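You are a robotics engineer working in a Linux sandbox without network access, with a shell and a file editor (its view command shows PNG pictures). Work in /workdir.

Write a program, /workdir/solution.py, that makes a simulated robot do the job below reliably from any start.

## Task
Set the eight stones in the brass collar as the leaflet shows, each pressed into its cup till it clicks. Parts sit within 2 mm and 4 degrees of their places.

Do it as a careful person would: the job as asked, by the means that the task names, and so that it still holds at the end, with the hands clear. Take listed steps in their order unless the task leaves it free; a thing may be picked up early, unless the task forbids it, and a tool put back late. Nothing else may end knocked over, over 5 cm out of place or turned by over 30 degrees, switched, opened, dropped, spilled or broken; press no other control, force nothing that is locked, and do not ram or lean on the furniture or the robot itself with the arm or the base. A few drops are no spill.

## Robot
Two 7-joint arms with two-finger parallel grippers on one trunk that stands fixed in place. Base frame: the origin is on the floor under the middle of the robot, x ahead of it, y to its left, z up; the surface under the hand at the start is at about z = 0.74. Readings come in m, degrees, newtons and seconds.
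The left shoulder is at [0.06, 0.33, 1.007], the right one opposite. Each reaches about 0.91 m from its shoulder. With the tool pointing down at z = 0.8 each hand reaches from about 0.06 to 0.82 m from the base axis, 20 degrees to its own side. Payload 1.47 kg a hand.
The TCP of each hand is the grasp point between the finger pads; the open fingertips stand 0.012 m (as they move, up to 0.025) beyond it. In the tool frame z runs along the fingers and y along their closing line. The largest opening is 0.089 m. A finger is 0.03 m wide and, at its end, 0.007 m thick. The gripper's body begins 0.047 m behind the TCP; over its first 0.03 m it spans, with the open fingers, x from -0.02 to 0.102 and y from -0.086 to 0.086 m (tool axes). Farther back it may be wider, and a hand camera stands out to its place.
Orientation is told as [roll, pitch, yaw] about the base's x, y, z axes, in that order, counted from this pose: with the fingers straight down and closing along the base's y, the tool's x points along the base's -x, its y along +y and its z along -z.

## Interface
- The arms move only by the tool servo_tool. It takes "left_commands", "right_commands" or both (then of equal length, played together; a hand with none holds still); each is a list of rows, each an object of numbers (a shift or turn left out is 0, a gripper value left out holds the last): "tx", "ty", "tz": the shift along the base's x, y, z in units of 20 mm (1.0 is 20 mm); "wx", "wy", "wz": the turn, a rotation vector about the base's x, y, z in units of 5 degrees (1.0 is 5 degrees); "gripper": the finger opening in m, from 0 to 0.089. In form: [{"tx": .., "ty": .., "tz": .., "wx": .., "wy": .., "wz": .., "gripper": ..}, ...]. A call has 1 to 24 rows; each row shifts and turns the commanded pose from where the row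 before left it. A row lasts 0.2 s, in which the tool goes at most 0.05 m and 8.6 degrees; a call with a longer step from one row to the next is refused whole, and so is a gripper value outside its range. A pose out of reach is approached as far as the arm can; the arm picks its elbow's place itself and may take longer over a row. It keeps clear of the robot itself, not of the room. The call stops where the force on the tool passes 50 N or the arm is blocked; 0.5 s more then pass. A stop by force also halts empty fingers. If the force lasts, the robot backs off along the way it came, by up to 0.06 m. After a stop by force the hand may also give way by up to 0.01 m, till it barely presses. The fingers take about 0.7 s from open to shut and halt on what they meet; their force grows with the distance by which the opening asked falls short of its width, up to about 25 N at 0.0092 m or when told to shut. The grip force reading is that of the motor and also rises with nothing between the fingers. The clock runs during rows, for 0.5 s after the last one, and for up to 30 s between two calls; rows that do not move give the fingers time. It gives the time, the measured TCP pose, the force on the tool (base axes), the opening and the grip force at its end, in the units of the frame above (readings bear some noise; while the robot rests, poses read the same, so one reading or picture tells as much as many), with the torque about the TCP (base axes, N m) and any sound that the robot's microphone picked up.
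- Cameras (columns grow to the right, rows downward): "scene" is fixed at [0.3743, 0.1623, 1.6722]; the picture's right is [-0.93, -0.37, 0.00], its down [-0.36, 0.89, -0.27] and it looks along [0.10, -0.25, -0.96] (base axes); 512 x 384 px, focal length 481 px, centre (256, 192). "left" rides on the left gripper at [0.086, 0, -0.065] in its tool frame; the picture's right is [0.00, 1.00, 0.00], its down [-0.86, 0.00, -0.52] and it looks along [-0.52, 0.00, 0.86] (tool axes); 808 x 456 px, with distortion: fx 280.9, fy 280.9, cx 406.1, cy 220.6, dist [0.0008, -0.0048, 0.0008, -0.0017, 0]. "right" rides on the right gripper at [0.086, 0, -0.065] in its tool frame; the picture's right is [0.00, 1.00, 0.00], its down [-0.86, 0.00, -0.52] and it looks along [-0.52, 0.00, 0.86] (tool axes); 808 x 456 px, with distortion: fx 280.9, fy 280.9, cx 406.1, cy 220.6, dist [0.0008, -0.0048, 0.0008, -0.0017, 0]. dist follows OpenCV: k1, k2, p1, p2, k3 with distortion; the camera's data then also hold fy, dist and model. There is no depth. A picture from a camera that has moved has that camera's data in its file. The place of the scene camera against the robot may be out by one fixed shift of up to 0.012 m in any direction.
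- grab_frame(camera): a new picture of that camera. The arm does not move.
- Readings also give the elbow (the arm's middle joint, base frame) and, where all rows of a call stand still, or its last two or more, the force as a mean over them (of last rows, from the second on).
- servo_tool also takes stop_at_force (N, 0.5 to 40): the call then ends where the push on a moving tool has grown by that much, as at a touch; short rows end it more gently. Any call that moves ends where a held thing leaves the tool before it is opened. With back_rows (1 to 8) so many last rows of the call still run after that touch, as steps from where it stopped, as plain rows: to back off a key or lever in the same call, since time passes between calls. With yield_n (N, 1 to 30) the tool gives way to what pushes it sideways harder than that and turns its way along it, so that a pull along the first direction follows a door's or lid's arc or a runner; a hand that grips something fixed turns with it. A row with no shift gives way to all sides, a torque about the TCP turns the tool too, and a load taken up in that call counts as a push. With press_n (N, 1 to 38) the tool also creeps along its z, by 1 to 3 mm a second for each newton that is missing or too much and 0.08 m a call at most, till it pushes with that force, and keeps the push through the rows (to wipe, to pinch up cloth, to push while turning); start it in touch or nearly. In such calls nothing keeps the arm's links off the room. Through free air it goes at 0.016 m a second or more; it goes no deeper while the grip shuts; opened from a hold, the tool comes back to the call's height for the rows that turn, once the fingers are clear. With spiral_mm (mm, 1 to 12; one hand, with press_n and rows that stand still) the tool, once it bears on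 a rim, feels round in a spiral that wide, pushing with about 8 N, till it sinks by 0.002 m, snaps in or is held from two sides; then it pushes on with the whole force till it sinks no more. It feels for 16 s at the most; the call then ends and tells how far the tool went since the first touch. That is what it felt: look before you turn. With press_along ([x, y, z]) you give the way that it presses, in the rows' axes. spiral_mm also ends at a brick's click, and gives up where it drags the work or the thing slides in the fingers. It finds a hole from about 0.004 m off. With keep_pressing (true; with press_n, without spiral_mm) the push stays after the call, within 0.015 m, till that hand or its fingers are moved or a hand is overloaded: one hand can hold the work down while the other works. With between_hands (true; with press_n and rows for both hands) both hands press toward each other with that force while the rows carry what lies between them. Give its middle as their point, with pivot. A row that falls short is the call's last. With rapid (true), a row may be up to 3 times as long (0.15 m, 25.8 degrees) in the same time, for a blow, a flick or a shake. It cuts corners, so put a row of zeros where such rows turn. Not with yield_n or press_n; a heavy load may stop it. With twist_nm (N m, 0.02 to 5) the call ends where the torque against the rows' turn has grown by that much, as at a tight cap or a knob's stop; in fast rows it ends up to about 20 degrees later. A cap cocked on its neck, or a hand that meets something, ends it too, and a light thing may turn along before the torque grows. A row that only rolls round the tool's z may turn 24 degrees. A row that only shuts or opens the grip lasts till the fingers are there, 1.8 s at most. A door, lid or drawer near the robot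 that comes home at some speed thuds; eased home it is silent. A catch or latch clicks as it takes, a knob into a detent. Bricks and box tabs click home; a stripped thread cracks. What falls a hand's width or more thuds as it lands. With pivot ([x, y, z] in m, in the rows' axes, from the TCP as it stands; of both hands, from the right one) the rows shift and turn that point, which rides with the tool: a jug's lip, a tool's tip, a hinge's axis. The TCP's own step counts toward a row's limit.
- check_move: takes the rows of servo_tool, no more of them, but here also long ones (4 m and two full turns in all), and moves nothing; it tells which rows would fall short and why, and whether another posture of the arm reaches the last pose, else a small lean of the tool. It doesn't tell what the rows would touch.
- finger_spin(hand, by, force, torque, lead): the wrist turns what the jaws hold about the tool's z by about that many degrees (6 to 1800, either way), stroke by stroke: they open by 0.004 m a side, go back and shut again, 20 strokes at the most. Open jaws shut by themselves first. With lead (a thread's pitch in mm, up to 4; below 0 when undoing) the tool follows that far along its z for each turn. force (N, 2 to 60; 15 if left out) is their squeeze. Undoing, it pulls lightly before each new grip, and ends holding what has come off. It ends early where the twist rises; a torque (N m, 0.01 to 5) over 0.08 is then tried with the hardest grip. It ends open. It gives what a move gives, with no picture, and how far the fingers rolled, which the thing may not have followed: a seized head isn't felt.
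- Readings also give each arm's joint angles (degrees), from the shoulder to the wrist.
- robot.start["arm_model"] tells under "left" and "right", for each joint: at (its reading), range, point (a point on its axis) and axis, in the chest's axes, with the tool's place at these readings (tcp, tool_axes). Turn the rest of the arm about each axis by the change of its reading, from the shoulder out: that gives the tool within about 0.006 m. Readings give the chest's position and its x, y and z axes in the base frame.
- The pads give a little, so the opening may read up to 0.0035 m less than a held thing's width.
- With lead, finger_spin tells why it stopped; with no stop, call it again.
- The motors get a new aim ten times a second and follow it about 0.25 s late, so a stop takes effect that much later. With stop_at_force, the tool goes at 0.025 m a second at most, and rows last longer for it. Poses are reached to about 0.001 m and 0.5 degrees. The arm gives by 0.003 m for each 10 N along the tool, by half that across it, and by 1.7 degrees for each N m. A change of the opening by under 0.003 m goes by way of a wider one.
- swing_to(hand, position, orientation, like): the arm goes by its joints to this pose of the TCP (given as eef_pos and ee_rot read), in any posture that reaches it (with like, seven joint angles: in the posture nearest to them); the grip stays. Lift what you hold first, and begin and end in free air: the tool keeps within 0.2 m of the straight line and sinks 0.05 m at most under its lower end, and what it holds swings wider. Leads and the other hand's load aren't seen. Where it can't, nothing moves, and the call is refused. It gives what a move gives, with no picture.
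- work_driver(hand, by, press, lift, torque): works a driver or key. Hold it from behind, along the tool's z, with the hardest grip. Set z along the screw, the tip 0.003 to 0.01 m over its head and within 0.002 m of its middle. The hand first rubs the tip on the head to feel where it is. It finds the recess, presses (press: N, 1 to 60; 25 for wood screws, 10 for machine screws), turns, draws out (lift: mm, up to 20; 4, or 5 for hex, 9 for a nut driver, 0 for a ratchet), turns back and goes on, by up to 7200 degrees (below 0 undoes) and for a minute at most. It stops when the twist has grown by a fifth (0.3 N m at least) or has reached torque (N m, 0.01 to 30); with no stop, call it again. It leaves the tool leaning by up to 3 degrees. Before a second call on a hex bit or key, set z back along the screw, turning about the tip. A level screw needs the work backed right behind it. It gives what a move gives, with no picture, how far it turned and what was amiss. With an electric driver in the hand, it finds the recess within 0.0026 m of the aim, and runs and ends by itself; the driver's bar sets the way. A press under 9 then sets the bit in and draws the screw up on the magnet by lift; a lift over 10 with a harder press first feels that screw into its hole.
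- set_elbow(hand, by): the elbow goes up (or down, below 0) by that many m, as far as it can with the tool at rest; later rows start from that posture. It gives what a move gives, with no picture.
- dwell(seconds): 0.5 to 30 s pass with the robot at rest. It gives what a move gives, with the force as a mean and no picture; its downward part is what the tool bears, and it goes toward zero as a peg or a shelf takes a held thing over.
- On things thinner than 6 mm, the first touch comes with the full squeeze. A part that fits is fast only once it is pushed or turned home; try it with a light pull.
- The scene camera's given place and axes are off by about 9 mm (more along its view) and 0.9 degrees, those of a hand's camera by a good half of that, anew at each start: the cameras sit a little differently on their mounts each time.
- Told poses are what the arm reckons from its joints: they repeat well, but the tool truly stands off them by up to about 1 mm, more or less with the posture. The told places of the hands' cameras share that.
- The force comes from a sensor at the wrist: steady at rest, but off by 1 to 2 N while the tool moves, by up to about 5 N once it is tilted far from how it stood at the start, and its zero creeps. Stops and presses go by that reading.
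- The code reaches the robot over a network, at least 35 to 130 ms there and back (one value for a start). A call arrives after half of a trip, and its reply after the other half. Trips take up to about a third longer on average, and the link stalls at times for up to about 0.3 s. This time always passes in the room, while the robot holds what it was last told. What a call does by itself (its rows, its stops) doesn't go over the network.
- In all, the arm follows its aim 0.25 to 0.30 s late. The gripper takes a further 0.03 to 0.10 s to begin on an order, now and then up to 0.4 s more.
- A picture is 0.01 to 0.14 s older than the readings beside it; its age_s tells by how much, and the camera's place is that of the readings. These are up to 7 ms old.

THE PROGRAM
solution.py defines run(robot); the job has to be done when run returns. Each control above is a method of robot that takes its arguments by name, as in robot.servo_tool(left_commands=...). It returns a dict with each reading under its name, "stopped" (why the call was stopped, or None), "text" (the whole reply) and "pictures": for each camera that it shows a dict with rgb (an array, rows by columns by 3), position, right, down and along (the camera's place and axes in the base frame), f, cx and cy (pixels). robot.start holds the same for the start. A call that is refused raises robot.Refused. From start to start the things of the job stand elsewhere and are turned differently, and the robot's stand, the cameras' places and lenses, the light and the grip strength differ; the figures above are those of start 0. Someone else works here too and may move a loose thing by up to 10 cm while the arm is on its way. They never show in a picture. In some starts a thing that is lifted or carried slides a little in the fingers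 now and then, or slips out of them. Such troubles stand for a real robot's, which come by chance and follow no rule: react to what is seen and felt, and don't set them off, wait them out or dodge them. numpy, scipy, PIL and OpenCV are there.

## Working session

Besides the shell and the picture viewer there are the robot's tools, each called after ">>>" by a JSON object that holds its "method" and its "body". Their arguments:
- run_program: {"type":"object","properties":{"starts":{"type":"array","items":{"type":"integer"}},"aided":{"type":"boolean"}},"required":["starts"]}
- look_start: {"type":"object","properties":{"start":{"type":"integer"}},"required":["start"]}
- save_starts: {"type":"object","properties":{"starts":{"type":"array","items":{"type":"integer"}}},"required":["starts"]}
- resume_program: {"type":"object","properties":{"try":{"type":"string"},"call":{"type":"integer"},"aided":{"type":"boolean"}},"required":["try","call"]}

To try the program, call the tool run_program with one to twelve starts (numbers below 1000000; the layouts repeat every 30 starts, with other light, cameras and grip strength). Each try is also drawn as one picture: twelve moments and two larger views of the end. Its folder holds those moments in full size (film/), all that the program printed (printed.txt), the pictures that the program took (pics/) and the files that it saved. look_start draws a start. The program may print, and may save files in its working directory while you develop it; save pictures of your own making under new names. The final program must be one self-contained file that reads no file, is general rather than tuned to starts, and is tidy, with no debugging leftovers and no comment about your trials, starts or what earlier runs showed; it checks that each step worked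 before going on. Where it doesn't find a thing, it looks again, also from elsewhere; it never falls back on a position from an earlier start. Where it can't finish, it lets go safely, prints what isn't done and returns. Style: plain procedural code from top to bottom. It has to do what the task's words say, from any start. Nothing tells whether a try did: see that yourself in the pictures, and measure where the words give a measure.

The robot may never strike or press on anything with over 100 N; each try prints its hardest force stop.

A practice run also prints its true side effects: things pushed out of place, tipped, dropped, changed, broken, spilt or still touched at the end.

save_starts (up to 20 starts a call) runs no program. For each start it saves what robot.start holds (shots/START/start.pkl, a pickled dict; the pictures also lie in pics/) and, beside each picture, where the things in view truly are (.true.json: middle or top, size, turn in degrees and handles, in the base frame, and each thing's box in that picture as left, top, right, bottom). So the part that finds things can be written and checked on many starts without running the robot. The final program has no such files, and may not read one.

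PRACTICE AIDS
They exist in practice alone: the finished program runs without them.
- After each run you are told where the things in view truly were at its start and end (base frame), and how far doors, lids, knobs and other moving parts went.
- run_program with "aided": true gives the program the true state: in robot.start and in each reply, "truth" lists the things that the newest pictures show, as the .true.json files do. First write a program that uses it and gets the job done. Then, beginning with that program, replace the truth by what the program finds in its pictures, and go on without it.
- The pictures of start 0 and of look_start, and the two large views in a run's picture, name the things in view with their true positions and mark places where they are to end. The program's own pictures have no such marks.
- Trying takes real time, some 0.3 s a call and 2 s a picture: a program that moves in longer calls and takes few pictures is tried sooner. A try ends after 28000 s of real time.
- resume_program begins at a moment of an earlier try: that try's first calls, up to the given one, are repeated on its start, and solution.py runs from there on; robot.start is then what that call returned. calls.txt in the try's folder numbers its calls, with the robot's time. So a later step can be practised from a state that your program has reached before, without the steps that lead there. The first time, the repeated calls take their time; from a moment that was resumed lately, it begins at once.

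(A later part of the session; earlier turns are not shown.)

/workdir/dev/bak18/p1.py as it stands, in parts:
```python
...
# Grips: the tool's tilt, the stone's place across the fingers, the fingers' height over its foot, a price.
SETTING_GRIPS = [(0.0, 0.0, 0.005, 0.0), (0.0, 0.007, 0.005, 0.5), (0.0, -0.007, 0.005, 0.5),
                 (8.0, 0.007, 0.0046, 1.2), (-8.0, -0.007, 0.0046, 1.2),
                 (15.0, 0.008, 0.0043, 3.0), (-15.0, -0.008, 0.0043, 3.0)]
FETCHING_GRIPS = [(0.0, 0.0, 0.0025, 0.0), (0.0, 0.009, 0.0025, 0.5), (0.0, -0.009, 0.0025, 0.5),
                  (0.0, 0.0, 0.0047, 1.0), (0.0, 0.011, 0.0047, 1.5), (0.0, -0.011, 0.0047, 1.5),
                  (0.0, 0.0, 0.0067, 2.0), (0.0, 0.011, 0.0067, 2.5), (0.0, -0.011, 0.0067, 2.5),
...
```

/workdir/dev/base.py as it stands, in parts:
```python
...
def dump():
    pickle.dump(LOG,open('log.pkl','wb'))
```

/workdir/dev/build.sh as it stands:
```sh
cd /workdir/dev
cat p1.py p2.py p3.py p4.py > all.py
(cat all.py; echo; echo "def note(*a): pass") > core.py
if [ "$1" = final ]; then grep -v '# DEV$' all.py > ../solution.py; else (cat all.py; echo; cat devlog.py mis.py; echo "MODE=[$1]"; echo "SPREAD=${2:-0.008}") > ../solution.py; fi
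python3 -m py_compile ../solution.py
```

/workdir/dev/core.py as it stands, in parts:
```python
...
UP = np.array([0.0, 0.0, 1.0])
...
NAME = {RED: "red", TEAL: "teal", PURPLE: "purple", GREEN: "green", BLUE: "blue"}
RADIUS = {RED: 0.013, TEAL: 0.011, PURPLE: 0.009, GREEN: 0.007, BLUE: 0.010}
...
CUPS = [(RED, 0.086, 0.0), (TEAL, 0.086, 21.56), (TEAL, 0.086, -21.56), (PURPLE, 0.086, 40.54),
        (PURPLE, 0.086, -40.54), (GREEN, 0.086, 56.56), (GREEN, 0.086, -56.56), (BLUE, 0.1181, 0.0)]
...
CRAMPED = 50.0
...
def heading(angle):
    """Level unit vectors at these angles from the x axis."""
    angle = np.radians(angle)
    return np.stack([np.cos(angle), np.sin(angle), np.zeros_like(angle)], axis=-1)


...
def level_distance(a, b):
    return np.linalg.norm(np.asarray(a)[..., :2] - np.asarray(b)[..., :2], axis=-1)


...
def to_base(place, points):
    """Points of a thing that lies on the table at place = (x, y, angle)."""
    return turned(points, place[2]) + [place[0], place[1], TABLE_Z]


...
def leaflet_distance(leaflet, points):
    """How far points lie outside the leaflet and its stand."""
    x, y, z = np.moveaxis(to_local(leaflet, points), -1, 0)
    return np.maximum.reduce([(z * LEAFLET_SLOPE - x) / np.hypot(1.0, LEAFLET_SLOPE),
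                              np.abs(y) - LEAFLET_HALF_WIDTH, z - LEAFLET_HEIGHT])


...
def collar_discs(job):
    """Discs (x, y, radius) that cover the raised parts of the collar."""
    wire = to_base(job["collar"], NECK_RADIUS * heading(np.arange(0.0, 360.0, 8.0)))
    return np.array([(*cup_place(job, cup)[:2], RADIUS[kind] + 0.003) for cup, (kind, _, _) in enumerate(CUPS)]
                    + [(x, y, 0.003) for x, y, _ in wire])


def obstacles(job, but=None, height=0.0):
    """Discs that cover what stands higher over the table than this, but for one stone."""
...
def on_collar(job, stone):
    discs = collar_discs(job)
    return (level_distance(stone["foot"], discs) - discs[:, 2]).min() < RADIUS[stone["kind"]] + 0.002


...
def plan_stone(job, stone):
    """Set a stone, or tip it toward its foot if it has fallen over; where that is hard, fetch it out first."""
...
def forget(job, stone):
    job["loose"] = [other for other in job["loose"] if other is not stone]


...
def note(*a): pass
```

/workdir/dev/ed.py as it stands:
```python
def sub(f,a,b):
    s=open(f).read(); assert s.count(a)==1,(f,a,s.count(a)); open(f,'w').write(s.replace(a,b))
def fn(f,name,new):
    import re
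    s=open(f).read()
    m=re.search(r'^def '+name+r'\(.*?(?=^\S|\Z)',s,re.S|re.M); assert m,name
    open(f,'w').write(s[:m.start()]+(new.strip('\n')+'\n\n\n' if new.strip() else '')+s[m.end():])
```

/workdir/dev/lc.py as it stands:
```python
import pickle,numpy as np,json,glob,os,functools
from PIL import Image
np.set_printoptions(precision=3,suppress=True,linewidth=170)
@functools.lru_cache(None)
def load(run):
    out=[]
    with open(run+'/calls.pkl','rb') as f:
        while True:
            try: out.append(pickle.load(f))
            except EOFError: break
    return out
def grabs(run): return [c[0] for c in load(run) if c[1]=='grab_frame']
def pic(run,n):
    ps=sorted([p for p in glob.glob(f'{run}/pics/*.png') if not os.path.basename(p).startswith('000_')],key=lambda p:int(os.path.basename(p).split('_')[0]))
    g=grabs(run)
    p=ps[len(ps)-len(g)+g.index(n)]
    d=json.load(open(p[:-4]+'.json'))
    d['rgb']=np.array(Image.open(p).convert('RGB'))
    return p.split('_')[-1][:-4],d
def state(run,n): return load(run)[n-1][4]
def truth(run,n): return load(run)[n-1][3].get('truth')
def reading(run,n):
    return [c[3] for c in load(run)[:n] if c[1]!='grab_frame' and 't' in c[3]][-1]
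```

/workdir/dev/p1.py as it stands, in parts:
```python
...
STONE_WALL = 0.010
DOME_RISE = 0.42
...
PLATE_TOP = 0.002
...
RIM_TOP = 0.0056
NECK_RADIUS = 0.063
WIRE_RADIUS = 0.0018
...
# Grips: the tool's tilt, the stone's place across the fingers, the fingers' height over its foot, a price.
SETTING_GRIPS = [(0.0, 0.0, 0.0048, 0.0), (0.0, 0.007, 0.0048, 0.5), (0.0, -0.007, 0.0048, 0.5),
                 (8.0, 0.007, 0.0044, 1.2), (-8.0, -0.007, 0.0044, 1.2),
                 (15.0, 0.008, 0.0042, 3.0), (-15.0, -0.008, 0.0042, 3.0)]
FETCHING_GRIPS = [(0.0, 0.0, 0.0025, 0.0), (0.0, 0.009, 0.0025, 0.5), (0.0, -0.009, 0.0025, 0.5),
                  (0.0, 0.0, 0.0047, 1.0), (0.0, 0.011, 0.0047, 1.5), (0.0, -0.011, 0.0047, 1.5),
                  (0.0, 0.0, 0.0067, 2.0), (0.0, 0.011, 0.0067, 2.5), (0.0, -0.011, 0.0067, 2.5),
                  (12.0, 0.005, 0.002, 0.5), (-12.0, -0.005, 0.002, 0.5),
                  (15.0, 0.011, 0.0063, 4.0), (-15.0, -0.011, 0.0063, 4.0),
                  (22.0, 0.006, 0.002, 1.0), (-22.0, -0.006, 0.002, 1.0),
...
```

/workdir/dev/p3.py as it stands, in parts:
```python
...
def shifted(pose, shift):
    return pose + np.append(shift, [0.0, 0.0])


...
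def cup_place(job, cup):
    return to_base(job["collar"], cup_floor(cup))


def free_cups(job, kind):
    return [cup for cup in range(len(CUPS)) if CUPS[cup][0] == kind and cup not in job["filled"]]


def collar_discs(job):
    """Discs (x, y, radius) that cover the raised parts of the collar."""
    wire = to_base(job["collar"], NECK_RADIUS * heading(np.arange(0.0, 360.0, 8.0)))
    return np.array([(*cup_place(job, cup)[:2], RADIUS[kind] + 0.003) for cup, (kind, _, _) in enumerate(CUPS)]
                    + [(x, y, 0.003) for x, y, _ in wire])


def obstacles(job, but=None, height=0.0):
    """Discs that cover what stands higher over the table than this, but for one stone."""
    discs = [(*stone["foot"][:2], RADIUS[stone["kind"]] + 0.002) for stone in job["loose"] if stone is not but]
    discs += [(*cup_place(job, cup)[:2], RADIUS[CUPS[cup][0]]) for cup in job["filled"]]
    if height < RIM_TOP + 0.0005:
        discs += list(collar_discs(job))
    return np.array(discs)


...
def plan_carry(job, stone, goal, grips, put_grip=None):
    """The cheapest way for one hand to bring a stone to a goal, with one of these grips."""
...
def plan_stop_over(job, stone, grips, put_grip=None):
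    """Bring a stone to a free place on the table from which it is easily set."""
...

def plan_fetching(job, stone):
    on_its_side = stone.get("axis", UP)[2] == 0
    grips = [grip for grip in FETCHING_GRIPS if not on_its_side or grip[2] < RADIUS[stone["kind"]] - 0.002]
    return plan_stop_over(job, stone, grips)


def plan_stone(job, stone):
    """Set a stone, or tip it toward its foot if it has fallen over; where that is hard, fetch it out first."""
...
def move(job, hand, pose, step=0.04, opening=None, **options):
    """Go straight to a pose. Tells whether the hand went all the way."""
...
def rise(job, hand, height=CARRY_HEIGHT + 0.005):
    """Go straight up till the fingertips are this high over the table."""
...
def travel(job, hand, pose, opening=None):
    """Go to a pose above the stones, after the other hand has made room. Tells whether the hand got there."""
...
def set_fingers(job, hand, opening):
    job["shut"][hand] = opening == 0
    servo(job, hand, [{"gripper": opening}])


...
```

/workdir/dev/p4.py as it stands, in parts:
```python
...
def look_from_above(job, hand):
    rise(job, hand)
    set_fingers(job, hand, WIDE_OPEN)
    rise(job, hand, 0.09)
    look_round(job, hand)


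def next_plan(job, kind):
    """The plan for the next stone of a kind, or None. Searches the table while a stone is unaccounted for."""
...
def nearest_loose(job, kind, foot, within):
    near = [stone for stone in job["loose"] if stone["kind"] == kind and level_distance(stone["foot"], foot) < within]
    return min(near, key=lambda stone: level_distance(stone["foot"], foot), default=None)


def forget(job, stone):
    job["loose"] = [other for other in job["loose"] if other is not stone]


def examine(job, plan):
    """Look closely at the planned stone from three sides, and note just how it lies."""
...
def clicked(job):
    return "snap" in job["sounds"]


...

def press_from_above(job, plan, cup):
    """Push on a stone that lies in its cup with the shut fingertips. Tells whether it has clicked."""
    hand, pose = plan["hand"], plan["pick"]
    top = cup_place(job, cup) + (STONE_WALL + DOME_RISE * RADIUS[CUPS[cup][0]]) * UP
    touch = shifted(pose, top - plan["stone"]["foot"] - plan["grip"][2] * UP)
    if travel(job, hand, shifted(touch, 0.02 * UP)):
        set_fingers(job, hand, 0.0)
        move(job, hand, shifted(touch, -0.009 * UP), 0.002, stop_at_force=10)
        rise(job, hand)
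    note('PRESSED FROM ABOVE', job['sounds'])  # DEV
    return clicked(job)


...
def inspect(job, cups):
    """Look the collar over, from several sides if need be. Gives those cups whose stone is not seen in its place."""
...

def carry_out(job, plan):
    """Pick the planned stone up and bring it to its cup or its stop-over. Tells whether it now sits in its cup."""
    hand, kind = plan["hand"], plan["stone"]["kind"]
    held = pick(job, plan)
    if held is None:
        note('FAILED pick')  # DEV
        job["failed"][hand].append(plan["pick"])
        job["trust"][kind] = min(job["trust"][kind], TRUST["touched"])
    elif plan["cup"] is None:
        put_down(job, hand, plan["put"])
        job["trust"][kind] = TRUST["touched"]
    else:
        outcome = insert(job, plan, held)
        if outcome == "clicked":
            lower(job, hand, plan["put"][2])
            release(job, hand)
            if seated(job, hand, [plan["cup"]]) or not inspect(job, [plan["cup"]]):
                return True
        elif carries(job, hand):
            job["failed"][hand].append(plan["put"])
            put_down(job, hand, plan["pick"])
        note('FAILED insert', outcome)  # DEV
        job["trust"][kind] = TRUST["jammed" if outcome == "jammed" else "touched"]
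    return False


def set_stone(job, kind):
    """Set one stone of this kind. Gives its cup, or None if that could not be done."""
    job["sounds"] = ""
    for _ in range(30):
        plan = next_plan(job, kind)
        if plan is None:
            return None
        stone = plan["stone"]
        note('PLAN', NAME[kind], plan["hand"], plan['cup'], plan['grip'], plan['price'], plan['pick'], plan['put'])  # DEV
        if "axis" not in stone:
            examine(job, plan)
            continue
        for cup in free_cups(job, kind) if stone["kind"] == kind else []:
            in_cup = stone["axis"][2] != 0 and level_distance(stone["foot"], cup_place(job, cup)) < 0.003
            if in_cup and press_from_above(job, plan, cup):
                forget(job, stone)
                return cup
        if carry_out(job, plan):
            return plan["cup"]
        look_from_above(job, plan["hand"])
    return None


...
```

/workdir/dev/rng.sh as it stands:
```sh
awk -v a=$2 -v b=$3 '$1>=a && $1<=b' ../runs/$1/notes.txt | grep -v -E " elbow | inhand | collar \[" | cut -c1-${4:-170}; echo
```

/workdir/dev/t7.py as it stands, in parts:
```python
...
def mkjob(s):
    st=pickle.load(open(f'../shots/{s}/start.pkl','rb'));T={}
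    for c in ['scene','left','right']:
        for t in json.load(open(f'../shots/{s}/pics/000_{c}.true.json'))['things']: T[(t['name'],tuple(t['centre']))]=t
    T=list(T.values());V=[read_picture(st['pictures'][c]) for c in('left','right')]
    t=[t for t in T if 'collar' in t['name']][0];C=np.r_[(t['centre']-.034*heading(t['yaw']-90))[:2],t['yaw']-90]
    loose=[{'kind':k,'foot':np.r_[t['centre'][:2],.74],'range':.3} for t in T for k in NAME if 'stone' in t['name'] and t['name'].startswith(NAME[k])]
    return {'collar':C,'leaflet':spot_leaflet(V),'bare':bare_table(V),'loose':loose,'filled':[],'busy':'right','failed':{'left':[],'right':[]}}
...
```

>>> {"method": "resume_program", "body": {"try": "022_start81", "call": 333, "aided": true}}

```text
start 81: the program ran to its end; ended at 433 s after 22 calls; force stops 0; side effects: none; picture: runs/023_start81/film.png
truly, at the start (base frame, m): brass collar middle [0.412, -0.017, 0.743], turned 54.0 degrees; red carnelian stone middle [0.586, -0.161, 0.748], turned 144.0 degrees; teal turquoise stone middle [0.627, 0.138, 0.747], turned -58.0 degrees; teal turquoise stone middle [0.392, -0.259, 0.747], turned -91.0 degrees; purple amethyst stone middle [0.348, -0.181, 0.747], turned -64.0 degrees; purple amethyst stone middle [0.65, 0.221, 0.747], turned -20.0 degrees; green malachite stone middle [0.62, 0.291, 0.746], turned 64.0 degrees; green malachite stone middle [0.596, -0.209, 0.746], turned 87.0 degrees; blue lapis stone middle [0.361, 0.165, 0.747], turned 40.0 degrees; chipped bead middle [0.5, -0.52, 0.758], turned -90.0 degrees
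truly, at the end (base frame, m): brass collar middle [0.413, -0.015, 0.743], turned 53.0 degrees; red carnelian stone middle [0.455, -0.046, 0.75], turned 158.0 degrees; teal turquoise stone middle [0.431, -0.067, 0.749], turned -67.0 degrees; teal turquoise stone middle [0.469, -0.017, 0.749], turned -138.0 degrees; purple amethyst stone middle [0.472, 0.011, 0.749], turned -116.0 degrees; purple amethyst stone middle [0.404, -0.078, 0.749], turned -27.0 degrees; green malachite stone middle [0.38, -0.08, 0.749], turned -92.0 degrees; green malachite stone middle [0.467, 0.034, 0.749], turned 89.0 degrees; blue lapis stone middle [0.361, 0.165, 0.747], turned 40.0 degrees
{'name': 'green malachite stone', 'centre': [0.382, -0.081, 0.748], 'size': [0.014, 0.014, 0.013], 'yaw': -91.0, 'tilt': 0, 'foot_top_z': [0.742, 0.755]}
{'name': 'green malachite stone', 'centre': [0.467, 0.034, 0.749], 'size': [0.014, 0.014, 0.013], 'yaw': 89.0, 'tilt': 0, 'foot_top_z': [0.742, 0.755]}
3 [-0.2  0.1  3. ] [0.3, 0.0, 0.4] 
2 [-0.2  0.   2.2] [0.2, -0.1, 0.2] 
1 [-0.1  0.   0.9] [0.2, 0.2, 0.2] 
0 [-0.1  0.   0.9] [0.2, 0.0, 0.4] 
-1 [-0.1 -0.1 -0. ] [0.2, 0.0, 0.3] 
-2 [-0.5  0.  -1.3] [0.2, 0.0, 0.4] 
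-3 [-0.5 -0.3 -1.3] [-0.3, 0.2, 2.7] snap
-4 [-0.5 -0.3 -1.4] [-0.7, 1.1, 4.9] snap
-6 [-0.5 -0.4 -1.5] [-2.2, 3.0, 9.1] snap
-8 [-0.4 -0.5 -1.6] [-3.6, 4.8, 13.1] snap
-10 [-0.4 -0.5 -1.7] [-5.1, 5.4, 16.9] snap
{'name': 'green malachite stone', 'centre': [0.38, -0.08, 0.749], 'size': [0.014, 0.014, 0.013], 'yaw': -92.0, 'tilt': 0, 'foot_top_z': [0.742, 0.755]}
{'name': 'green malachite stone', 'centre': [0.467, 0.034, 0.749], 'size': [0.014, 0.014, 0.013], 'yaw': 89.0, 'tilt': 0, 'foot_top_z': [0.742, 0.755]}
```

```bash
cd /workdir/dev; cat t7.py; nproc; cat rep.py
```

```text
from core import *
import core,pickle,time,json,sys
np.set_printoptions(suppress=True,precision=2,linewidth=170)
def mkjob(s):
    st=pickle.load(open(f'../shots/{s}/start.pkl','rb'));T={}
    for c in ['scene','left','right']:
        for t in json.load(open(f'../shots/{s}/pics/000_{c}.true.json'))['things']: T[(t['name'],tuple(t['centre']))]=t
    T=list(T.values());V=[read_picture(st['pictures'][c]) for c in('left','right')]
    t=[t for t in T if 'collar' in t['name']][0];C=np.r_[(t['centre']-.034*heading(t['yaw']-90))[:2],t['yaw']-90]
    loose=[{'kind':k,'foot':np.r_[t['centre'][:2],.74],'range':.3} for t in T for k in NAME if 'stone' in t['name'] and t['name'].startswith(NAME[k])]
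    return {'collar':C,'leaflet':spot_leaflet(V),'bare':bare_table(V),'loose':loose,'filled':[],'busy':'right','failed':{'left':[],'right':[]}}
if __name__=='__main__':
  for s in range(30):
    job=mkjob(s);out=f'{s} {len(job["loose"])} vp '+''.join('x' if collar_viewpoint(job,h,t) is None else '.' for h in SIDE for t in (35,100,165))+' ';t0=time.time()
    for kind,_,_ in CUPS:
        for _ in range(4):
            p=best_plan(job,kind)
            if p is None: out+='NONE ';break
            job['busy']=p['hand'];out+=f"{p['hand'][0]}{p['price']:.1f}"+(f"t{p['grip'][0]:.0f}" if p['grip'][0] else '')
            if p['cup'] is None:
                out+='>';tip=p['put'][:3]+tool_axes(p['put'])@[p['grip'][1],0,FINGER_END];p['stone']['foot']=np.r_[tip[:2],.74];p['stone']['axis']=UP
            else: forget(job,p['stone']);job['filled'].append(p['cup']);out+=' ';break
    print(out,f'{time.time()-t0:.0f}s')
2
from lc import *
import sys,re,core as K
from collections import Counter
for i in range(int(sys.argv[1]),int(sys.argv[2])+1):
  for R in sorted(glob.glob(f"../runs/{i:03d}_*")):
    C=load(R);L=open(R+'/notes.txt').read().split('\n')
    ev=[]
    for l in L:
        for k in('NOT FOUND','FAILED insert','FAILED pick','CAL FAILED','GONE','SEARCH','PRESSED','left the tool','leant','blocked','out of reach','inhand None','held 0','low None','seated [None','PHANTOM','MISCHIEF'):
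            if k in l and not(k=='held 0' and 'None' not in l): ev.append(l.split()[0]+':'+k)
        if ' press ' in l and 'snap' not in l: ev.append(l.split()[0]+':nosnap')
        if ' stone [' in l and 'None' in l: ev.append(l.split()[0]+':stoneNone')
    e=max((c[3]['left_elbow'][1],c[0]) for c in C if 't' in c[3])
    heard=Counter(c[3]['heard'] for c in C if c[3].get('heard'))
    print(R[8:],len(C),'elbow',e,dict(heard),'| '+'; '.join(ev[:26]))
```

```bash
cd /workdir/dev; rm -rf bak23; mkdir bak23; cp p?.py bak23/; cat > mc.py <<'EOF'
from core import *
import pickle,os,sys,time
from multiprocessing import Pool
from collections import Counter
np.set_printoptions(suppress=True,precision=1,linewidth=170)
if not os.path.exists('jobs.pkl'):
    from t7 import mkjob
    pickle.dump([mkjob(s) for s in range(30)],open('jobs.pkl','wb'))
def one(i):
    rnd=np.random.default_rng(i);s=i%30
    job=pickle.load(open('jobs.pkl','rb'))[s]
    n=rnd.integers(8);kind=CUPS[n][0]
    for c in range(n+1):
        st=[x for x in job['loose'] if x['kind']==CUPS[c][0]]
        if st: forget(job,st[0])
    job['filled']=list(range(n))
    while True:
        loc=np.array([rnd.uniform(-.08,.15),rnd.uniform(-.11,.11),0]);f=to_base(job['collar'],loc)
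        stone={'kind':kind,'foot':f,'range':0,'axis':[UP,-UP,heading(rnd.uniform(0,360))][rnd.choice([0,0,1,2,2])]}
        d=obstacles(job,None,.01)
        if len(d) and (level_distance(f,d)-d[:,2]).min()<RADIUS[kind]+.001: continue
        if leaflet_distance(job['leaflet'],f)<.03 or not on_collar(job,stone): continue
        d=collar_discs(job)
        if (level_distance(f,d)-d[:,2]).min()<0: f[2]+=.004
        break
    job['loose'].append(stone)
    p=plan_stone(job,stone)
    return i,s,NAME[kind],int(stone['axis'][2]),loc*1000,f*1000,p['price']
if __name__=='__main__':
    t=time.time()
    with Pool(2) as p: r=p.map(one,range(int(sys.argv[1])),5)
    for x in r:
        if x[-1]>=CRAMPED: print(*x)
    print(sum(x[-1]>=CRAMPED for x in r),'of',len(r),time.time()-t)
EOF
OMP_NUM_THREADS=1 python3 mc.py 300
```

```text
22 22 green 0 [-68.17  12.18   0.  ] [435.73  83.49 740.  ] 53.40613012114351
26 26 green 0 [107.02  10.63   0.  ] [488.23 104.34 740.  ] 53.41432905934546
28 28 green 0 [42.5  62.73  0.  ] [503.26  96.85 740.  ] 53.37778065447298
59 29 green 0 [ 14.07 -68.51   0.  ] [416.53  94.01 740.  ] 53.50176669775792
84 24 green 0 [-27.69  51.72   0.  ] [328.02 -36.75 740.  ] 53.07243747081785
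85 25 green 0 [-32.35 -42.07   0.  ] [396.84 -30.63 740.  ] 53.22910016488264
115 25 green 0 [58.85  9.72  0.  ] [496.25   2.8  740.  ] 53.014195059206244
134 14 green 0 [-10.4   65.31   0.  ] [546.36 119.45 740.  ] 53.48608156261562
140 20 green 0 [59.23 12.92  0.  ] [471.87  85.49 740.  ] 53.17660963671144
158 8 purple 0 [99.13 20.91  0.  ] [561.82 -19.38 740.  ] 52.57576407812895
171 21 green 0 [108.93  10.8    0.  ] [478.96 -53.31 740.  ] 52.74801123091429
177 27 green 0 [-45.2   30.48   0.  ] [ 626.15 -175.73  740.  ] 53.35725864741107
181 1 green 0 [ 55.49 -11.17   0.  ] [638.88  67.72 740.  ] 53.45594215361481
192 12 green 0 [-50.86 -48.63   0.  ] [696.55   7.87 740.  ] 54.657030409065364
193 13 green 0 [-64.84  10.22   0.  ] [496.22 115.84 740.  ] 53.39643447929302
217 7 green 0 [86.77 50.83  0.  ] [563.04 -10.49 740.  ] 53.094368540062696
238 28 green 0 [ 65.01 -18.22   0.  ] [584.97  77.29 740.  ] 53.167521800758024
257 17 green 0 [114.29  11.23   0.  ] [731.76 -10.12 744.  ] 54.47530405657103
18 of 300 358.0620119571686
```

```bash
cd /workdir/dev; diff -q p1.py bak23/p1.py; diff -q p3.py bak23/p3.py; diff -q p4.py bak23/p4.py; ls jobs.pkl mc.py; ls ../runs | tail -3
```

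```text
jobs.pkl
mc.py
022_start82
022_start83
023_start81
```

```bash
cd /workdir/dev; cat > t25.py <<'EOF'
import glob,re,collections,numpy as np
D=collections.defaultdict(list)
for R in sorted(glob.glob('../runs/0[12][0-9]_*')):
    try: L=open(f'{R}/notes.txt').readlines()
    except: continue
    for l in L:
        w=l.split()
        if w[1]=='PLAN': kind=w[2]
        if w[1]=='press' and w[2]=='0.003':
            a=re.findall(r'\[(.*?)\]',l);D[kind,'snap' in l].append(float(a[1].split()[2]))
for k in sorted(D): print(k,len(D[k]),np.percentile(D[k],[0,5,50,100]).round(1))
EOF
python3 t25.py
```

```text
('blue', False) 3 [0.6 1.  4.5 8.1]
('blue', True) 49 [ 4.3  4.8  6.7 11.6]
('green', False) 12 [ 0.1  1.1  5.1 14.1]
('green', True) 103 [ 3.6  4.5  6.4 11.5]
('purple', False) 3 [ 9.6  9.8 11.8 13.5]
('purple', True) 110 [ 1.6  3.4  6.4 13.2]
('red', True) 52 [ 1.5  4.2  6.8 12.1]
('teal', False) 4 [0.9 1.  3.9 8.7]
('teal', True) 106 [ 2.9  4.6  6.4 12.5]
```

```bash
cd /workdir/dev; cat > e1.py <<'EOF'
from ed import *
sub('p1.py','''SETTING_GRIPS = [(0.0, 0.0, 0.0048, 0.0), (0.0, 0.007, 0.0048, 0.5), (0.0, -0.007, 0.0048, 0.5),
                 (8.0, 0.007, 0.0044, 1.2), (-8.0, -0.007, 0.0044, 1.2),
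                 (15.0, 0.008, 0.0042, 3.0), (-15.0, -0.008, 0.0042, 3.0)]
''','''SETTING_GRIPS = [(0.0, 0.0, 0.005, 0.0), (0.0, 0.007, 0.005, 0.5), (0.0, -0.007, 0.005, 0.5),
                 (8.0, 0.007, 0.0046, 1.2), (-8.0, -0.007, 0.0046, 1.2),
                 (15.0, 0.008, 0.0044, 3.0), (-15.0, -0.008, 0.0044, 3.0)]
PRESSING_GRIPS = [(tilt, 0.0, 0.0, 0.2 * abs(tilt)) for tilt in (0.0, 8.0, -8.0, 15.0, -15.0)]
''')
fn('p3.py','collar_discs','''
def collar_discs(job):
    """Discs (x, y, radius, height) that cover the raised parts of the collar."""
    wire = to_base(job["collar"], NECK_RADIUS * heading(np.arange(0.0, 360.0, 8.0)))
    rims = [(*cup_place(job, cup)[:2], RADIUS[kind] + 0.003, RIM_TOP) for cup, (kind, _, _) in enumerate(CUPS)]
    return np.array(rims + [(x, y, 0.003, PLATE_TOP + WIRE_RADIUS) for x, y, _ in wire])
''')
sub('p3.py','''    if height < RIM_TOP + 0.0005:
        discs += list(collar_discs(job))
    return np.array(discs)
''','''    return np.array(discs + [(x, y, radius) for x, y, radius, top in collar_discs(job) if top + 0.0005 > height])
''')
fn('p3.py','plan_fetching','''
def plan_fetching(job, stone):
    """Bring a stone out into the open as it lies. One on its side is best held well under its axis."""
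    highest = RADIUS[stone["kind"]] - 0.002 if stone.get("axis", UP)[2] == 0 else STONE_WALL
    grips = [(tilt, across, height, price + 6.0 * (height > highest)) for tilt, across, height, price in FETCHING_GRIPS]
    return plan_stop_over(job, stone, grips)
''')
s=open('p4.py').read()
fn('p4.py','press_from_above','')
sub('p4.py','''def carry_out(job, plan):''','''def press_from_above(job, stone, cup):
    """Push on a stone that stands loose in its cup with the shut fingertips. Tells whether it has clicked."""
    if inspect(job, [cup]):
        return False
    top = cup_place(job, cup) + (STONE_WALL + DOME_RISE * RADIUS[stone["kind"]]) * UP
    plan = plan_carry(job, stone, top, PRESSING_GRIPS)
    if np.isfinite(plan["price"]) and travel(job, plan["hand"], shifted(plan["put"], 0.015 * UP)):
        set_fingers(job, plan["hand"], 0.0)
        move(job, plan["hand"], shifted(plan["put"], -0.012 * UP), 0.0015, stop_at_force=6)
        rise(job, plan["hand"])
    note('PRESSED FROM ABOVE', job['sounds'])  # DEV
    return clicked(job)


def carry_out(job, plan):''')
fn('p4.py','set_stone','''
def set_stone(job, kind):
    """Set one stone of this kind. Gives its cup, or None if that could not be done."""
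    job["sounds"] = ""
    for _ in range(30):
        plan = next_plan(job, kind)
        for stone, cup in loose_in_cups(job, kind):
            if press_from_above(job, stone, cup):
                forget(job, stone)
                return cup
        if plan is None:
            return None
        note('PLAN', NAME[kind], plan["hand"], plan['cup'], plan['grip'], plan['price'], plan['pick'], plan['put'])  # DEV
        if "axis" not in plan["stone"]:
            examine(job, plan)
        elif carry_out(job, plan):
            return plan["cup"]
        else:
            look_from_above(job, plan["hand"])
    return None
''')
sub('p4.py','''def forget(job, stone):''','''def loose_in_cups(job, kind):
    """Stones of this kind that are in a cup of theirs but have not clicked, with those cups."""
    pairs = [(nearest_loose(job, kind, cup_place(job, cup), 0.005), cup) for cup in free_cups(job, kind)]
    return [(stone, cup) for stone, cup in pairs if stone is not None]


def forget(job, stone):''')
EOF
python3 e1.py; sh build.sh; cat > mc2.py <<'EOF'
from mc import *
with Pool(2) as p:
    for x in p.map(one,[22,26,28,59,84,85,115,134,140,158,171,177,181,192,193,217,238,257]): print(x[0],x[2],round(x[-1],1),end=' | ')
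EOF
OMP_NUM_THREADS=1 python3 mc2.py
```

```text
22 green 4.4 | 26 green 15.5 | 28 green 12.8 | 59 green 5.0 | 84 green 4.1 | 85 green 4.2 | 115 green 8.1 | 134 green 4.5 | 140 green 4.8 | 158 purple 52.6 | 171 green 11.3 | 177 green 4.4 | 181 green 8.7 | 192 green 6.9 | 193 green 4.4 | 217 green 16.4 | 238 green 16.2 | 257 green 14.8 | 
```

```bash
cd /workdir/dev; grep -n "def press_from_above" -A 14 p4.py; grep -n "def set_stone" -A 22 p4.py; grep -n "PRESSING_GRIPS" p?.py
```

```text
338:def press_from_above(job, stone, cup):
339-    """Push on a stone that stands loose in its cup with the shut fingertips. Tells whether it has clicked."""
340-    if inspect(job, [cup]):
341-        return False
342-    top = cup_place(job, cup) + (STONE_WALL + DOME_RISE * RADIUS[stone["kind"]]) * UP
343-    plan = plan_carry(job, stone, top, PRESSING_GRIPS)
344-    if np.isfinite(plan["price"]) and travel(job, plan["hand"], shifted(plan["put"], 0.015 * UP)):
345-        set_fingers(job, plan["hand"], 0.0)
346-        move(job, plan["hand"], shifted(plan["put"], -0.012 * UP), 0.0015, stop_at_force=6)
347-        rise(job, plan["hand"])
348-    note('PRESSED FROM ABOVE', job['sounds'])  # DEV
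349-    return clicked(job)
350-
351-
352-def carry_out(job, plan):
378:def set_stone(job, kind):
379-    """Set one stone of this kind. Gives its cup, or None if that could not be done."""
380-    job["sounds"] = ""
381-    for _ in range(30):
382-        plan = next_plan(job, kind)
383-        for stone, cup in loose_in_cups(job, kind):
384-            if press_from_above(job, stone, cup):
385-                forget(job, stone)
386-                return cup
387-        if plan is None:
388-            return None
389-        note('PLAN', NAME[kind], plan["hand"], plan['cup'], plan['grip'], plan['price'], plan['pick'], plan['put'])  # DEV
390-        if "axis" not in plan["stone"]:
391-            examine(job, plan)
392-        elif carry_out(job, plan):
393-            return plan["cup"]
394-        else:
395-            look_from_above(job, plan["hand"])
396-    return None
397-
398-
399-# ---------------------------------------------------------------- the job
400-
p1.py:67:PRESSING_GRIPS = [(tilt, 0.0, 0.0, 0.2 * abs(tilt)) for tilt in (0.0, 8.0, -8.0, 15.0, -15.0)]
p4.py:343:    plan = plan_carry(job, stone, top, PRESSING_GRIPS)
```

```bash
cd /workdir/dev; cat > e2.py <<'EOF'
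from ed import *
sub('p4.py','''            if press_from_above(job, stone, cup):''','''            if clicked(job) or press_from_above(job, stone, cup):''')
EOF
python3 e2.py; python3 - <<'EOF'
from lc import *
from collections import Counter
c=Counter()
for R in glob.glob('../runs/0[12][0-9]_*'):
    if os.path.exists(R+'/calls.pkl'):
        for x in load(R):
            if x[3].get('heard'): c[x[1],x[3]['heard']]+=1
        load.cache_clear()
print(c)
EOF
sh build.sh "(GREEN,5),(PURPLE,3),(RED,0),(BLUE,7)" 0.0015
```

```text
Counter({('servo_tool', 'snap'): 440})
```

>>> {"method": "run_program", "body": {"starts": [75,81,84,85]}}

```text
start 75: the program ran to its end; ended at 1003 s after 787 calls; force stops 0; side effects: none; picture: runs/024_start75/film.png
truly, at the start (base frame, m): brass collar middle [0.506, 0.116, 0.743], turned -167.0 degrees; red carnelian stone middle [0.554, -0.088, 0.748], turned 68.0 degrees; teal turquoise stone middle [0.64, 0.225, 0.747], turned 171.0 degrees; teal turquoise stone middle [0.689, -0.012, 0.747], turned -42.0 degrees; purple amethyst stone middle [0.459, -0.158, 0.747], turned 66.0 degrees; purple amethyst stone middle [0.549, 0.308, 0.747], turned 18.0 degrees; green malachite stone middle [0.678, 0.048, 0.746], turned 26.0 degrees; green malachite stone middle [0.721, -0.144, 0.746], turned -83.0 degrees; blue lapis stone middle [0.681, 0.283, 0.747], turned 15.0 degrees; leaflet middle [0.841, 0.143, 0.873], turned -91.0 degrees
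truly, at the end (base frame, m): brass collar middle [0.507, 0.116, 0.743], turned -167.0 degrees; red carnelian stone middle [0.495, 0.166, 0.75], turned -82.0 degrees; teal turquoise stone middle [0.465, 0.153, 0.749], turned 146.0 degrees; teal turquoise stone middle [0.527, 0.168, 0.749], turned -15.0 degrees; purple amethyst stone middle [0.554, 0.159, 0.749], turned -159.0 degrees; purple amethyst stone middle [0.445, 0.133, 0.749], turned -13.0 degrees; green malachite stone middle [0.434, 0.112, 0.749], turned -176.0 degrees; green malachite stone middle [0.573, 0.145, 0.749], turned 110.0 degrees; blue lapis stone middle [0.487, 0.197, 0.749], turned 54.0 degrees; chipped bead middle [0.55, -0.42, 0.758], turned -90.0 degrees; bead board middle [0.55, -0.47, 0.75], turned -90.0 degrees
All eight stones have clicked into their cups.

start 81: the program ran to its end; ended at 691 s after 556 calls; force stops 0; side effects: none; picture: runs/024_start81/film.png
truly, at the start (base frame, m): brass collar middle [0.412, -0.017, 0.743], turned 54.0 degrees; red carnelian stone middle [0.586, -0.161, 0.748], turned 144.0 degrees; teal turquoise stone middle [0.627, 0.138, 0.747], turned -58.0 degrees; teal turquoise stone middle [0.392, -0.259, 0.747], turned -91.0 degrees; purple amethyst stone middle [0.348, -0.181, 0.747], turned -64.0 degrees; purple amethyst stone middle [0.65, 0.221, 0.747], turned -20.0 degrees; green malachite stone middle [0.62, 0.291, 0.746], turned 64.0 degrees; green malachite stone middle [0.596, -0.209, 0.746], turned 87.0 degrees; blue lapis stone middle [0.361, 0.165, 0.747], turned 40.0 degrees; chipped bead middle [0.5, -0.52, 0.758], turned -90.0 degrees
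truly, at the end (base frame, m): brass collar middle [0.411, -0.018, 0.743], turned 54.0 degrees; red carnelian stone middle [0.453, -0.049, 0.75], turned 171.0 degrees; teal turquoise stone middle [0.466, -0.02, 0.749], turned -3.0 degrees; teal turquoise stone middle [0.429, -0.071, 0.749], turned -157.0 degrees; purple amethyst stone middle [0.469, 0.008, 0.749], turned -101.0 degrees; purple amethyst stone middle [0.403, -0.082, 0.749], turned -24.0 degrees; green malachite stone middle [0.464, 0.032, 0.749], turned 73.0 degrees; green malachite stone middle [0.379, -0.084, 0.749], turned 40.0 degrees; blue lapis stone middle [0.479, -0.068, 0.749], turned 27.0 degrees
All eight stones have clicked into their cups.

start 84: the program ran to its end; ended at 1458 s after 1021 calls; force stops 0; side effects: none; picture: runs/024_start84/film.png
truly, at the start (base frame, m): brass collar middle [0.373, 0.03, 0.743], turned -174.0 degrees; red carnelian stone middle [0.399, -0.262, 0.748], turned 137.0 degrees; teal turquoise stone middle [0.474, -0.156, 0.747], turned -176.0 degrees; teal turquoise stone middle [0.422, -0.326, 0.747], turned -15.0 degrees; purple amethyst stone middle [0.591, -0.285, 0.747], turned -99.0 degrees; purple amethyst stone middle [0.442, 0.311, 0.747], turned 106.0 degrees; green malachite stone middle [0.582, 0.12, 0.746], turned -35.0 degrees; green malachite stone middle [0.379, -0.117, 0.746], turned 11.0 degrees; blue lapis stone middle [0.517, 0.071, 0.747], turned -178.0 degrees; chipped bead middle [0.45, -0.52, 0.758], turned -90.0 degrees; leaflet middle [0.733, 0.071, 0.873], turned -90.0 degrees; bead board middle [0.45, -0.57, 0.75], turned -90.0 degrees; ring mandrel middle [0.85, -0.35, 0.826], turned -90.0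 degrees
truly, at the end (base frame, m): brass collar middle [0.373, 0.03, 0.743], turned -174.0 degrees; red carnelian stone middle [0.368, 0.082, 0.75], turned 157.0 degrees; teal turquoise stone middle [0.337, 0.073, 0.749], turned -123.0 degrees; teal turquoise stone middle [0.4, 0.079, 0.749], turned 29.0 degrees; purple amethyst stone middle [0.314, 0.056, 0.749], turned 81.0 degrees; green malachite stone middle [0.582, 0.12, 0.746], turned -35.0 degrees; green malachite stone middle [0.3, 0.036, 0.75], turned 33.0 degrees; blue lapis stone middle [0.366, 0.11, 0.753], turned -147.0 degrees
Stones not set: purple, green, green, blue

start 85: the program ran to its end; ended at 609 s after 490 calls; force stops 0; side effects: none; picture: runs/024_start85/film.png
truly, at the start (base frame, m): brass collar middle [0.47, -0.002, 0.743], turned 79.0 degrees; red carnelian stone middle [0.635, -0.129, 0.748], turned -174.0 degrees; teal turquoise stone middle [0.438, 0.178, 0.747], turned -41.0 degrees; teal turquoise stone middle [0.681, -0.122, 0.747], turned 111.0 degrees; purple amethyst stone middle [0.388, -0.255, 0.747], turned -75.0 degrees; purple amethyst stone middle [0.63, -0.058, 0.747], turned 26.0 degrees; green malachite stone middle [0.603, 0.153, 0.746], turned -173.0 degrees; green malachite stone middle [0.636, 0.0, 0.746], turned 11.0 degrees; blue lapis stone middle [0.603, 0.238, 0.747], turned 89.0 degrees
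truly, at the end (base frame, m): brass collar middle [0.471, -0.001, 0.743], turned 79.0 degrees; red carnelian stone middle [0.522, -0.011, 0.75], turned 84.0 degrees; teal turquoise stone middle [0.51, -0.041, 0.749], turned -32.0 degrees; teal turquoise stone middle [0.522, 0.021, 0.749], turned 75.0 degrees; purple amethyst stone middle [0.491, -0.062, 0.749], turned -147.0 degrees; purple amethyst stone middle [0.512, 0.048, 0.749], turned 20.0 degrees; green malachite stone middle [0.47, -0.074, 0.749], turned 161.0 degrees; green malachite stone middle [0.498, 0.067, 0.749], turned 3.0 degrees; blue lapis stone middle [0.553, -0.017, 0.749], turned 42.0 degrees
All eight stones have clicked into their cups.
```

```bash
cd /workdir/dev; python3 rep.py 24 24 | cut -c1-600; grep -n "MISCHIEF over" ../runs/024_start84/notes.txt; sh rng.sh 024_start84 60 460 150 | grep -v -E "servo_tool \[stopped in row .*changed by|sag | low " | head -70
```

```text
024_start75 787 elbow (0.3941, 6) {'snap': 8} | 47:MISCHIEF; 79:MISCHIEF; 88:NOT FOUND; 99:MISCHIEF; 129:MISCHIEF; 150:MISCHIEF; 187:PRESSED; 237:NOT FOUND; 266:NOT FOUND; 657:FAILED insert; 694:NOT FOUND; 725:NOT FOUND; 782:PRESSED
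024_start81 556 elbow (0.3989, 177) {'snap': 8} | 43:MISCHIEF; 76:MISCHIEF; 111:MISCHIEF; 138:MISCHIEF; 158:MISCHIEF; 355:PRESSED; 390:nosnap; 391:nosnap; 392:nosnap; 396:FAILED insert; 407:PRESSED; 414:PRESSED; 431:PRESSED; 550:PRESSED
024_start84 1021 elbow (0.413, 168) {'thud': 1, 'snap': 4} | 46:MISCHIEF; 79:MISCHIEF; 111:MISCHIEF; 147:MISCHIEF; 167:MISCHIEF; 169:SEARCH; 174:SEARCH; 179:SEARCH; 182:SEARCH; 190:SEARCH; 193:SEARCH; 202:SEARCH; 204:NOT FOUND; 206:SEARCH; 208:NOT FOUND; 212:SEARCH; 218:SEARCH; 223:SEARCH; 227:SEARCH; 231:SEARCH; 233:NOT FOUND; 235:SEARCH; 237:NOT FOUND; 239:SEARCH; 241:NOT FOUND; 243:SEARCH
024_start85 490 elbow (0.3579, 64) {'snap': 8} | 39:MISCHIEF; 74:MISCHIEF; 108:MISCHIEF; 143:MISCHIEF; 165:MISCHIEF; 382:PRESSED; 426:PRESSED; 484:PRESSED
40:167 MISCHIEF over
79 lie [[[0. 0. 1.0] 0.211 -0.378 -0.052] [[-0. -0. -1.0] 0.228 -3.2 0.544]] 0.914
79 MISCHIEF purple 3
89 held 0.018 [0.608 0.336 29.9] [0.077 0.462 0.] 0.439 0.975
96    ! servo_tool [heard: thud]
111 lie [[[0. 0. 1.0] 0.382 -0.989 0.181] [[-0. -0. -1.0] 0.407 -5.1 0.917]] 0.964
111 MISCHIEF red 0
122 held 0.026 [-0.936 0.412 29.9] [-0.458 0.543 0.] 0.566 0.95
147 lie [[[0. 0. 1.0] 0.225 -0.478 -0.027] [[-0. -0. -1.0] 0.276 -3.4 0.619]] 0.978
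147 MISCHIEF blue 7
158 held 0.02 [-0.056 -0.911 31.0] [0.002 -1.8 0.] 0.488 0.942
167 MISCHIEF over
169 SEARCH left [0.45 0.2 1.1 5.0 0.]
174 SEARCH right [0.45 -0.2 1.1 -5.0 0.]
179 SEARCH left [0.393 0.038 0.83 6.8 0.]
182 SEARCH left [0.363 0.053 0.83 121.8 0.]
190 SEARCH right [0.393 0.036 0.83 -0.584 0.]
193 SEARCH right [0.365 0.018 0.83 -115.6 0.]
202 SEARCH left [0.58 0.25 1.1 30.0 0.]
204 collar NOT FOUND
206 SEARCH right [0.58 -0.25 1.1 -30.0 0.]
208 collar NOT FOUND
212 SEARCH left [0.45 0.02 0.95 0. 0.]
218 SEARCH right [0.45 -0.02 0.95 -0. 0.]
223 SEARCH left [0.42 0.22 0.92 20.0 -10.0]
227 SEARCH right [0.42 -0.22 0.92 -20.0 -10.0]
231 SEARCH left [0.52 0.25 0.93 80.0 0.]
233 collar NOT FOUND
235 SEARCH right [0.52 -0.25 0.93 -80.0 0.]
237 collar NOT FOUND
239 SEARCH left [0.64 0.25 1.1 60.0 0.]
241 collar NOT FOUND
243 SEARCH right [0.64 -0.25 1.1 -60.0 0.]
245 collar NOT FOUND
250 seated [[0 0.238 0.736 0.95]]
253    ! servo_tool [heard: snap stopped in row 15 (right hand): the force on the tool changed by as much as was asked; the commanded pose now lies on
254 PRESSED FROM ABOVE snap
261 SEARCH left [0.45 0.2 1.1 5.0 0.]
266 SEARCH right [0.45 -0.2 1.1 -5.0 0.]
272 SEARCH left [0.393 0.038 0.83 6.8 0.]
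275 SEARCH left [0.363 0.052 0.83 121.8 0.]
283 SEARCH right [0.394 0.035 0.83 -0.645 0.]
286 SEARCH right [0.365 0.017 0.83 -115.6 0.]
294 SEARCH left [0.58 0.25 1.1 30.0 0.]
296 collar NOT FOUND
298 SEARCH right [0.58 -0.25 1.1 -30.0 0.]
300 collar NOT FOUND
303 SEARCH left [0.45 0.02 0.95 0. 0.]
309 SEARCH right [0.45 -0.02 0.95 -0. 0.]
315 SEARCH left [0.42 0.22 0.92 20.0 -10.0]
320 SEARCH right [0.42 -0.22 0.92 -20.0 -10.0]
324 SEARCH left [0.52 0.25 0.93 80.0 0.]
326 collar NOT FOUND
328 SEARCH right [0.52 -0.25 0.93 -80.0 0.]
330 collar NOT FOUND
332 SEARCH left [0.64 0.25 1.1 60.0 0.]
334 collar NOT FOUND
336 SEARCH right [0.64 -0.25 1.1 -60.0 0.]
338 collar NOT FOUND
338 PLAN teal right 1 [0. 0. 0.005 0.] 0.228 [0.475 -0.156 0.77 -46.3 0.] [0.339 0.072 0.772 7.2 0.]
349 lie [[[0. 0. 1.0] 0.222 -0.648 -0.013] [[-0. -0. -1.0] 0.266 -4.1 0.672]] 0.944
352 SEARCH left [0.45 0.2 1.1 5.0 0.]
356 SEARCH right [0.45 -0.2 1.1 -5.0 0.]
361 SEARCH left [0.394 0.037 0.83 6.8 0.]
364 SEARCH left [0.364 0.052 0.83 121.8 0.]
372 SEARCH right [0.394 0.035 0.83 -0.714 0.]
375 SEARCH right [0.365 0.017 0.83 -115.7 0.]
384 SEARCH left [0.58 0.25 1.1 30.0 0.]
386 collar NOT FOUND
388 SEARCH right [0.58 -0.25 1.1 -30.0 0.]
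390 collar NOT FOUND
```

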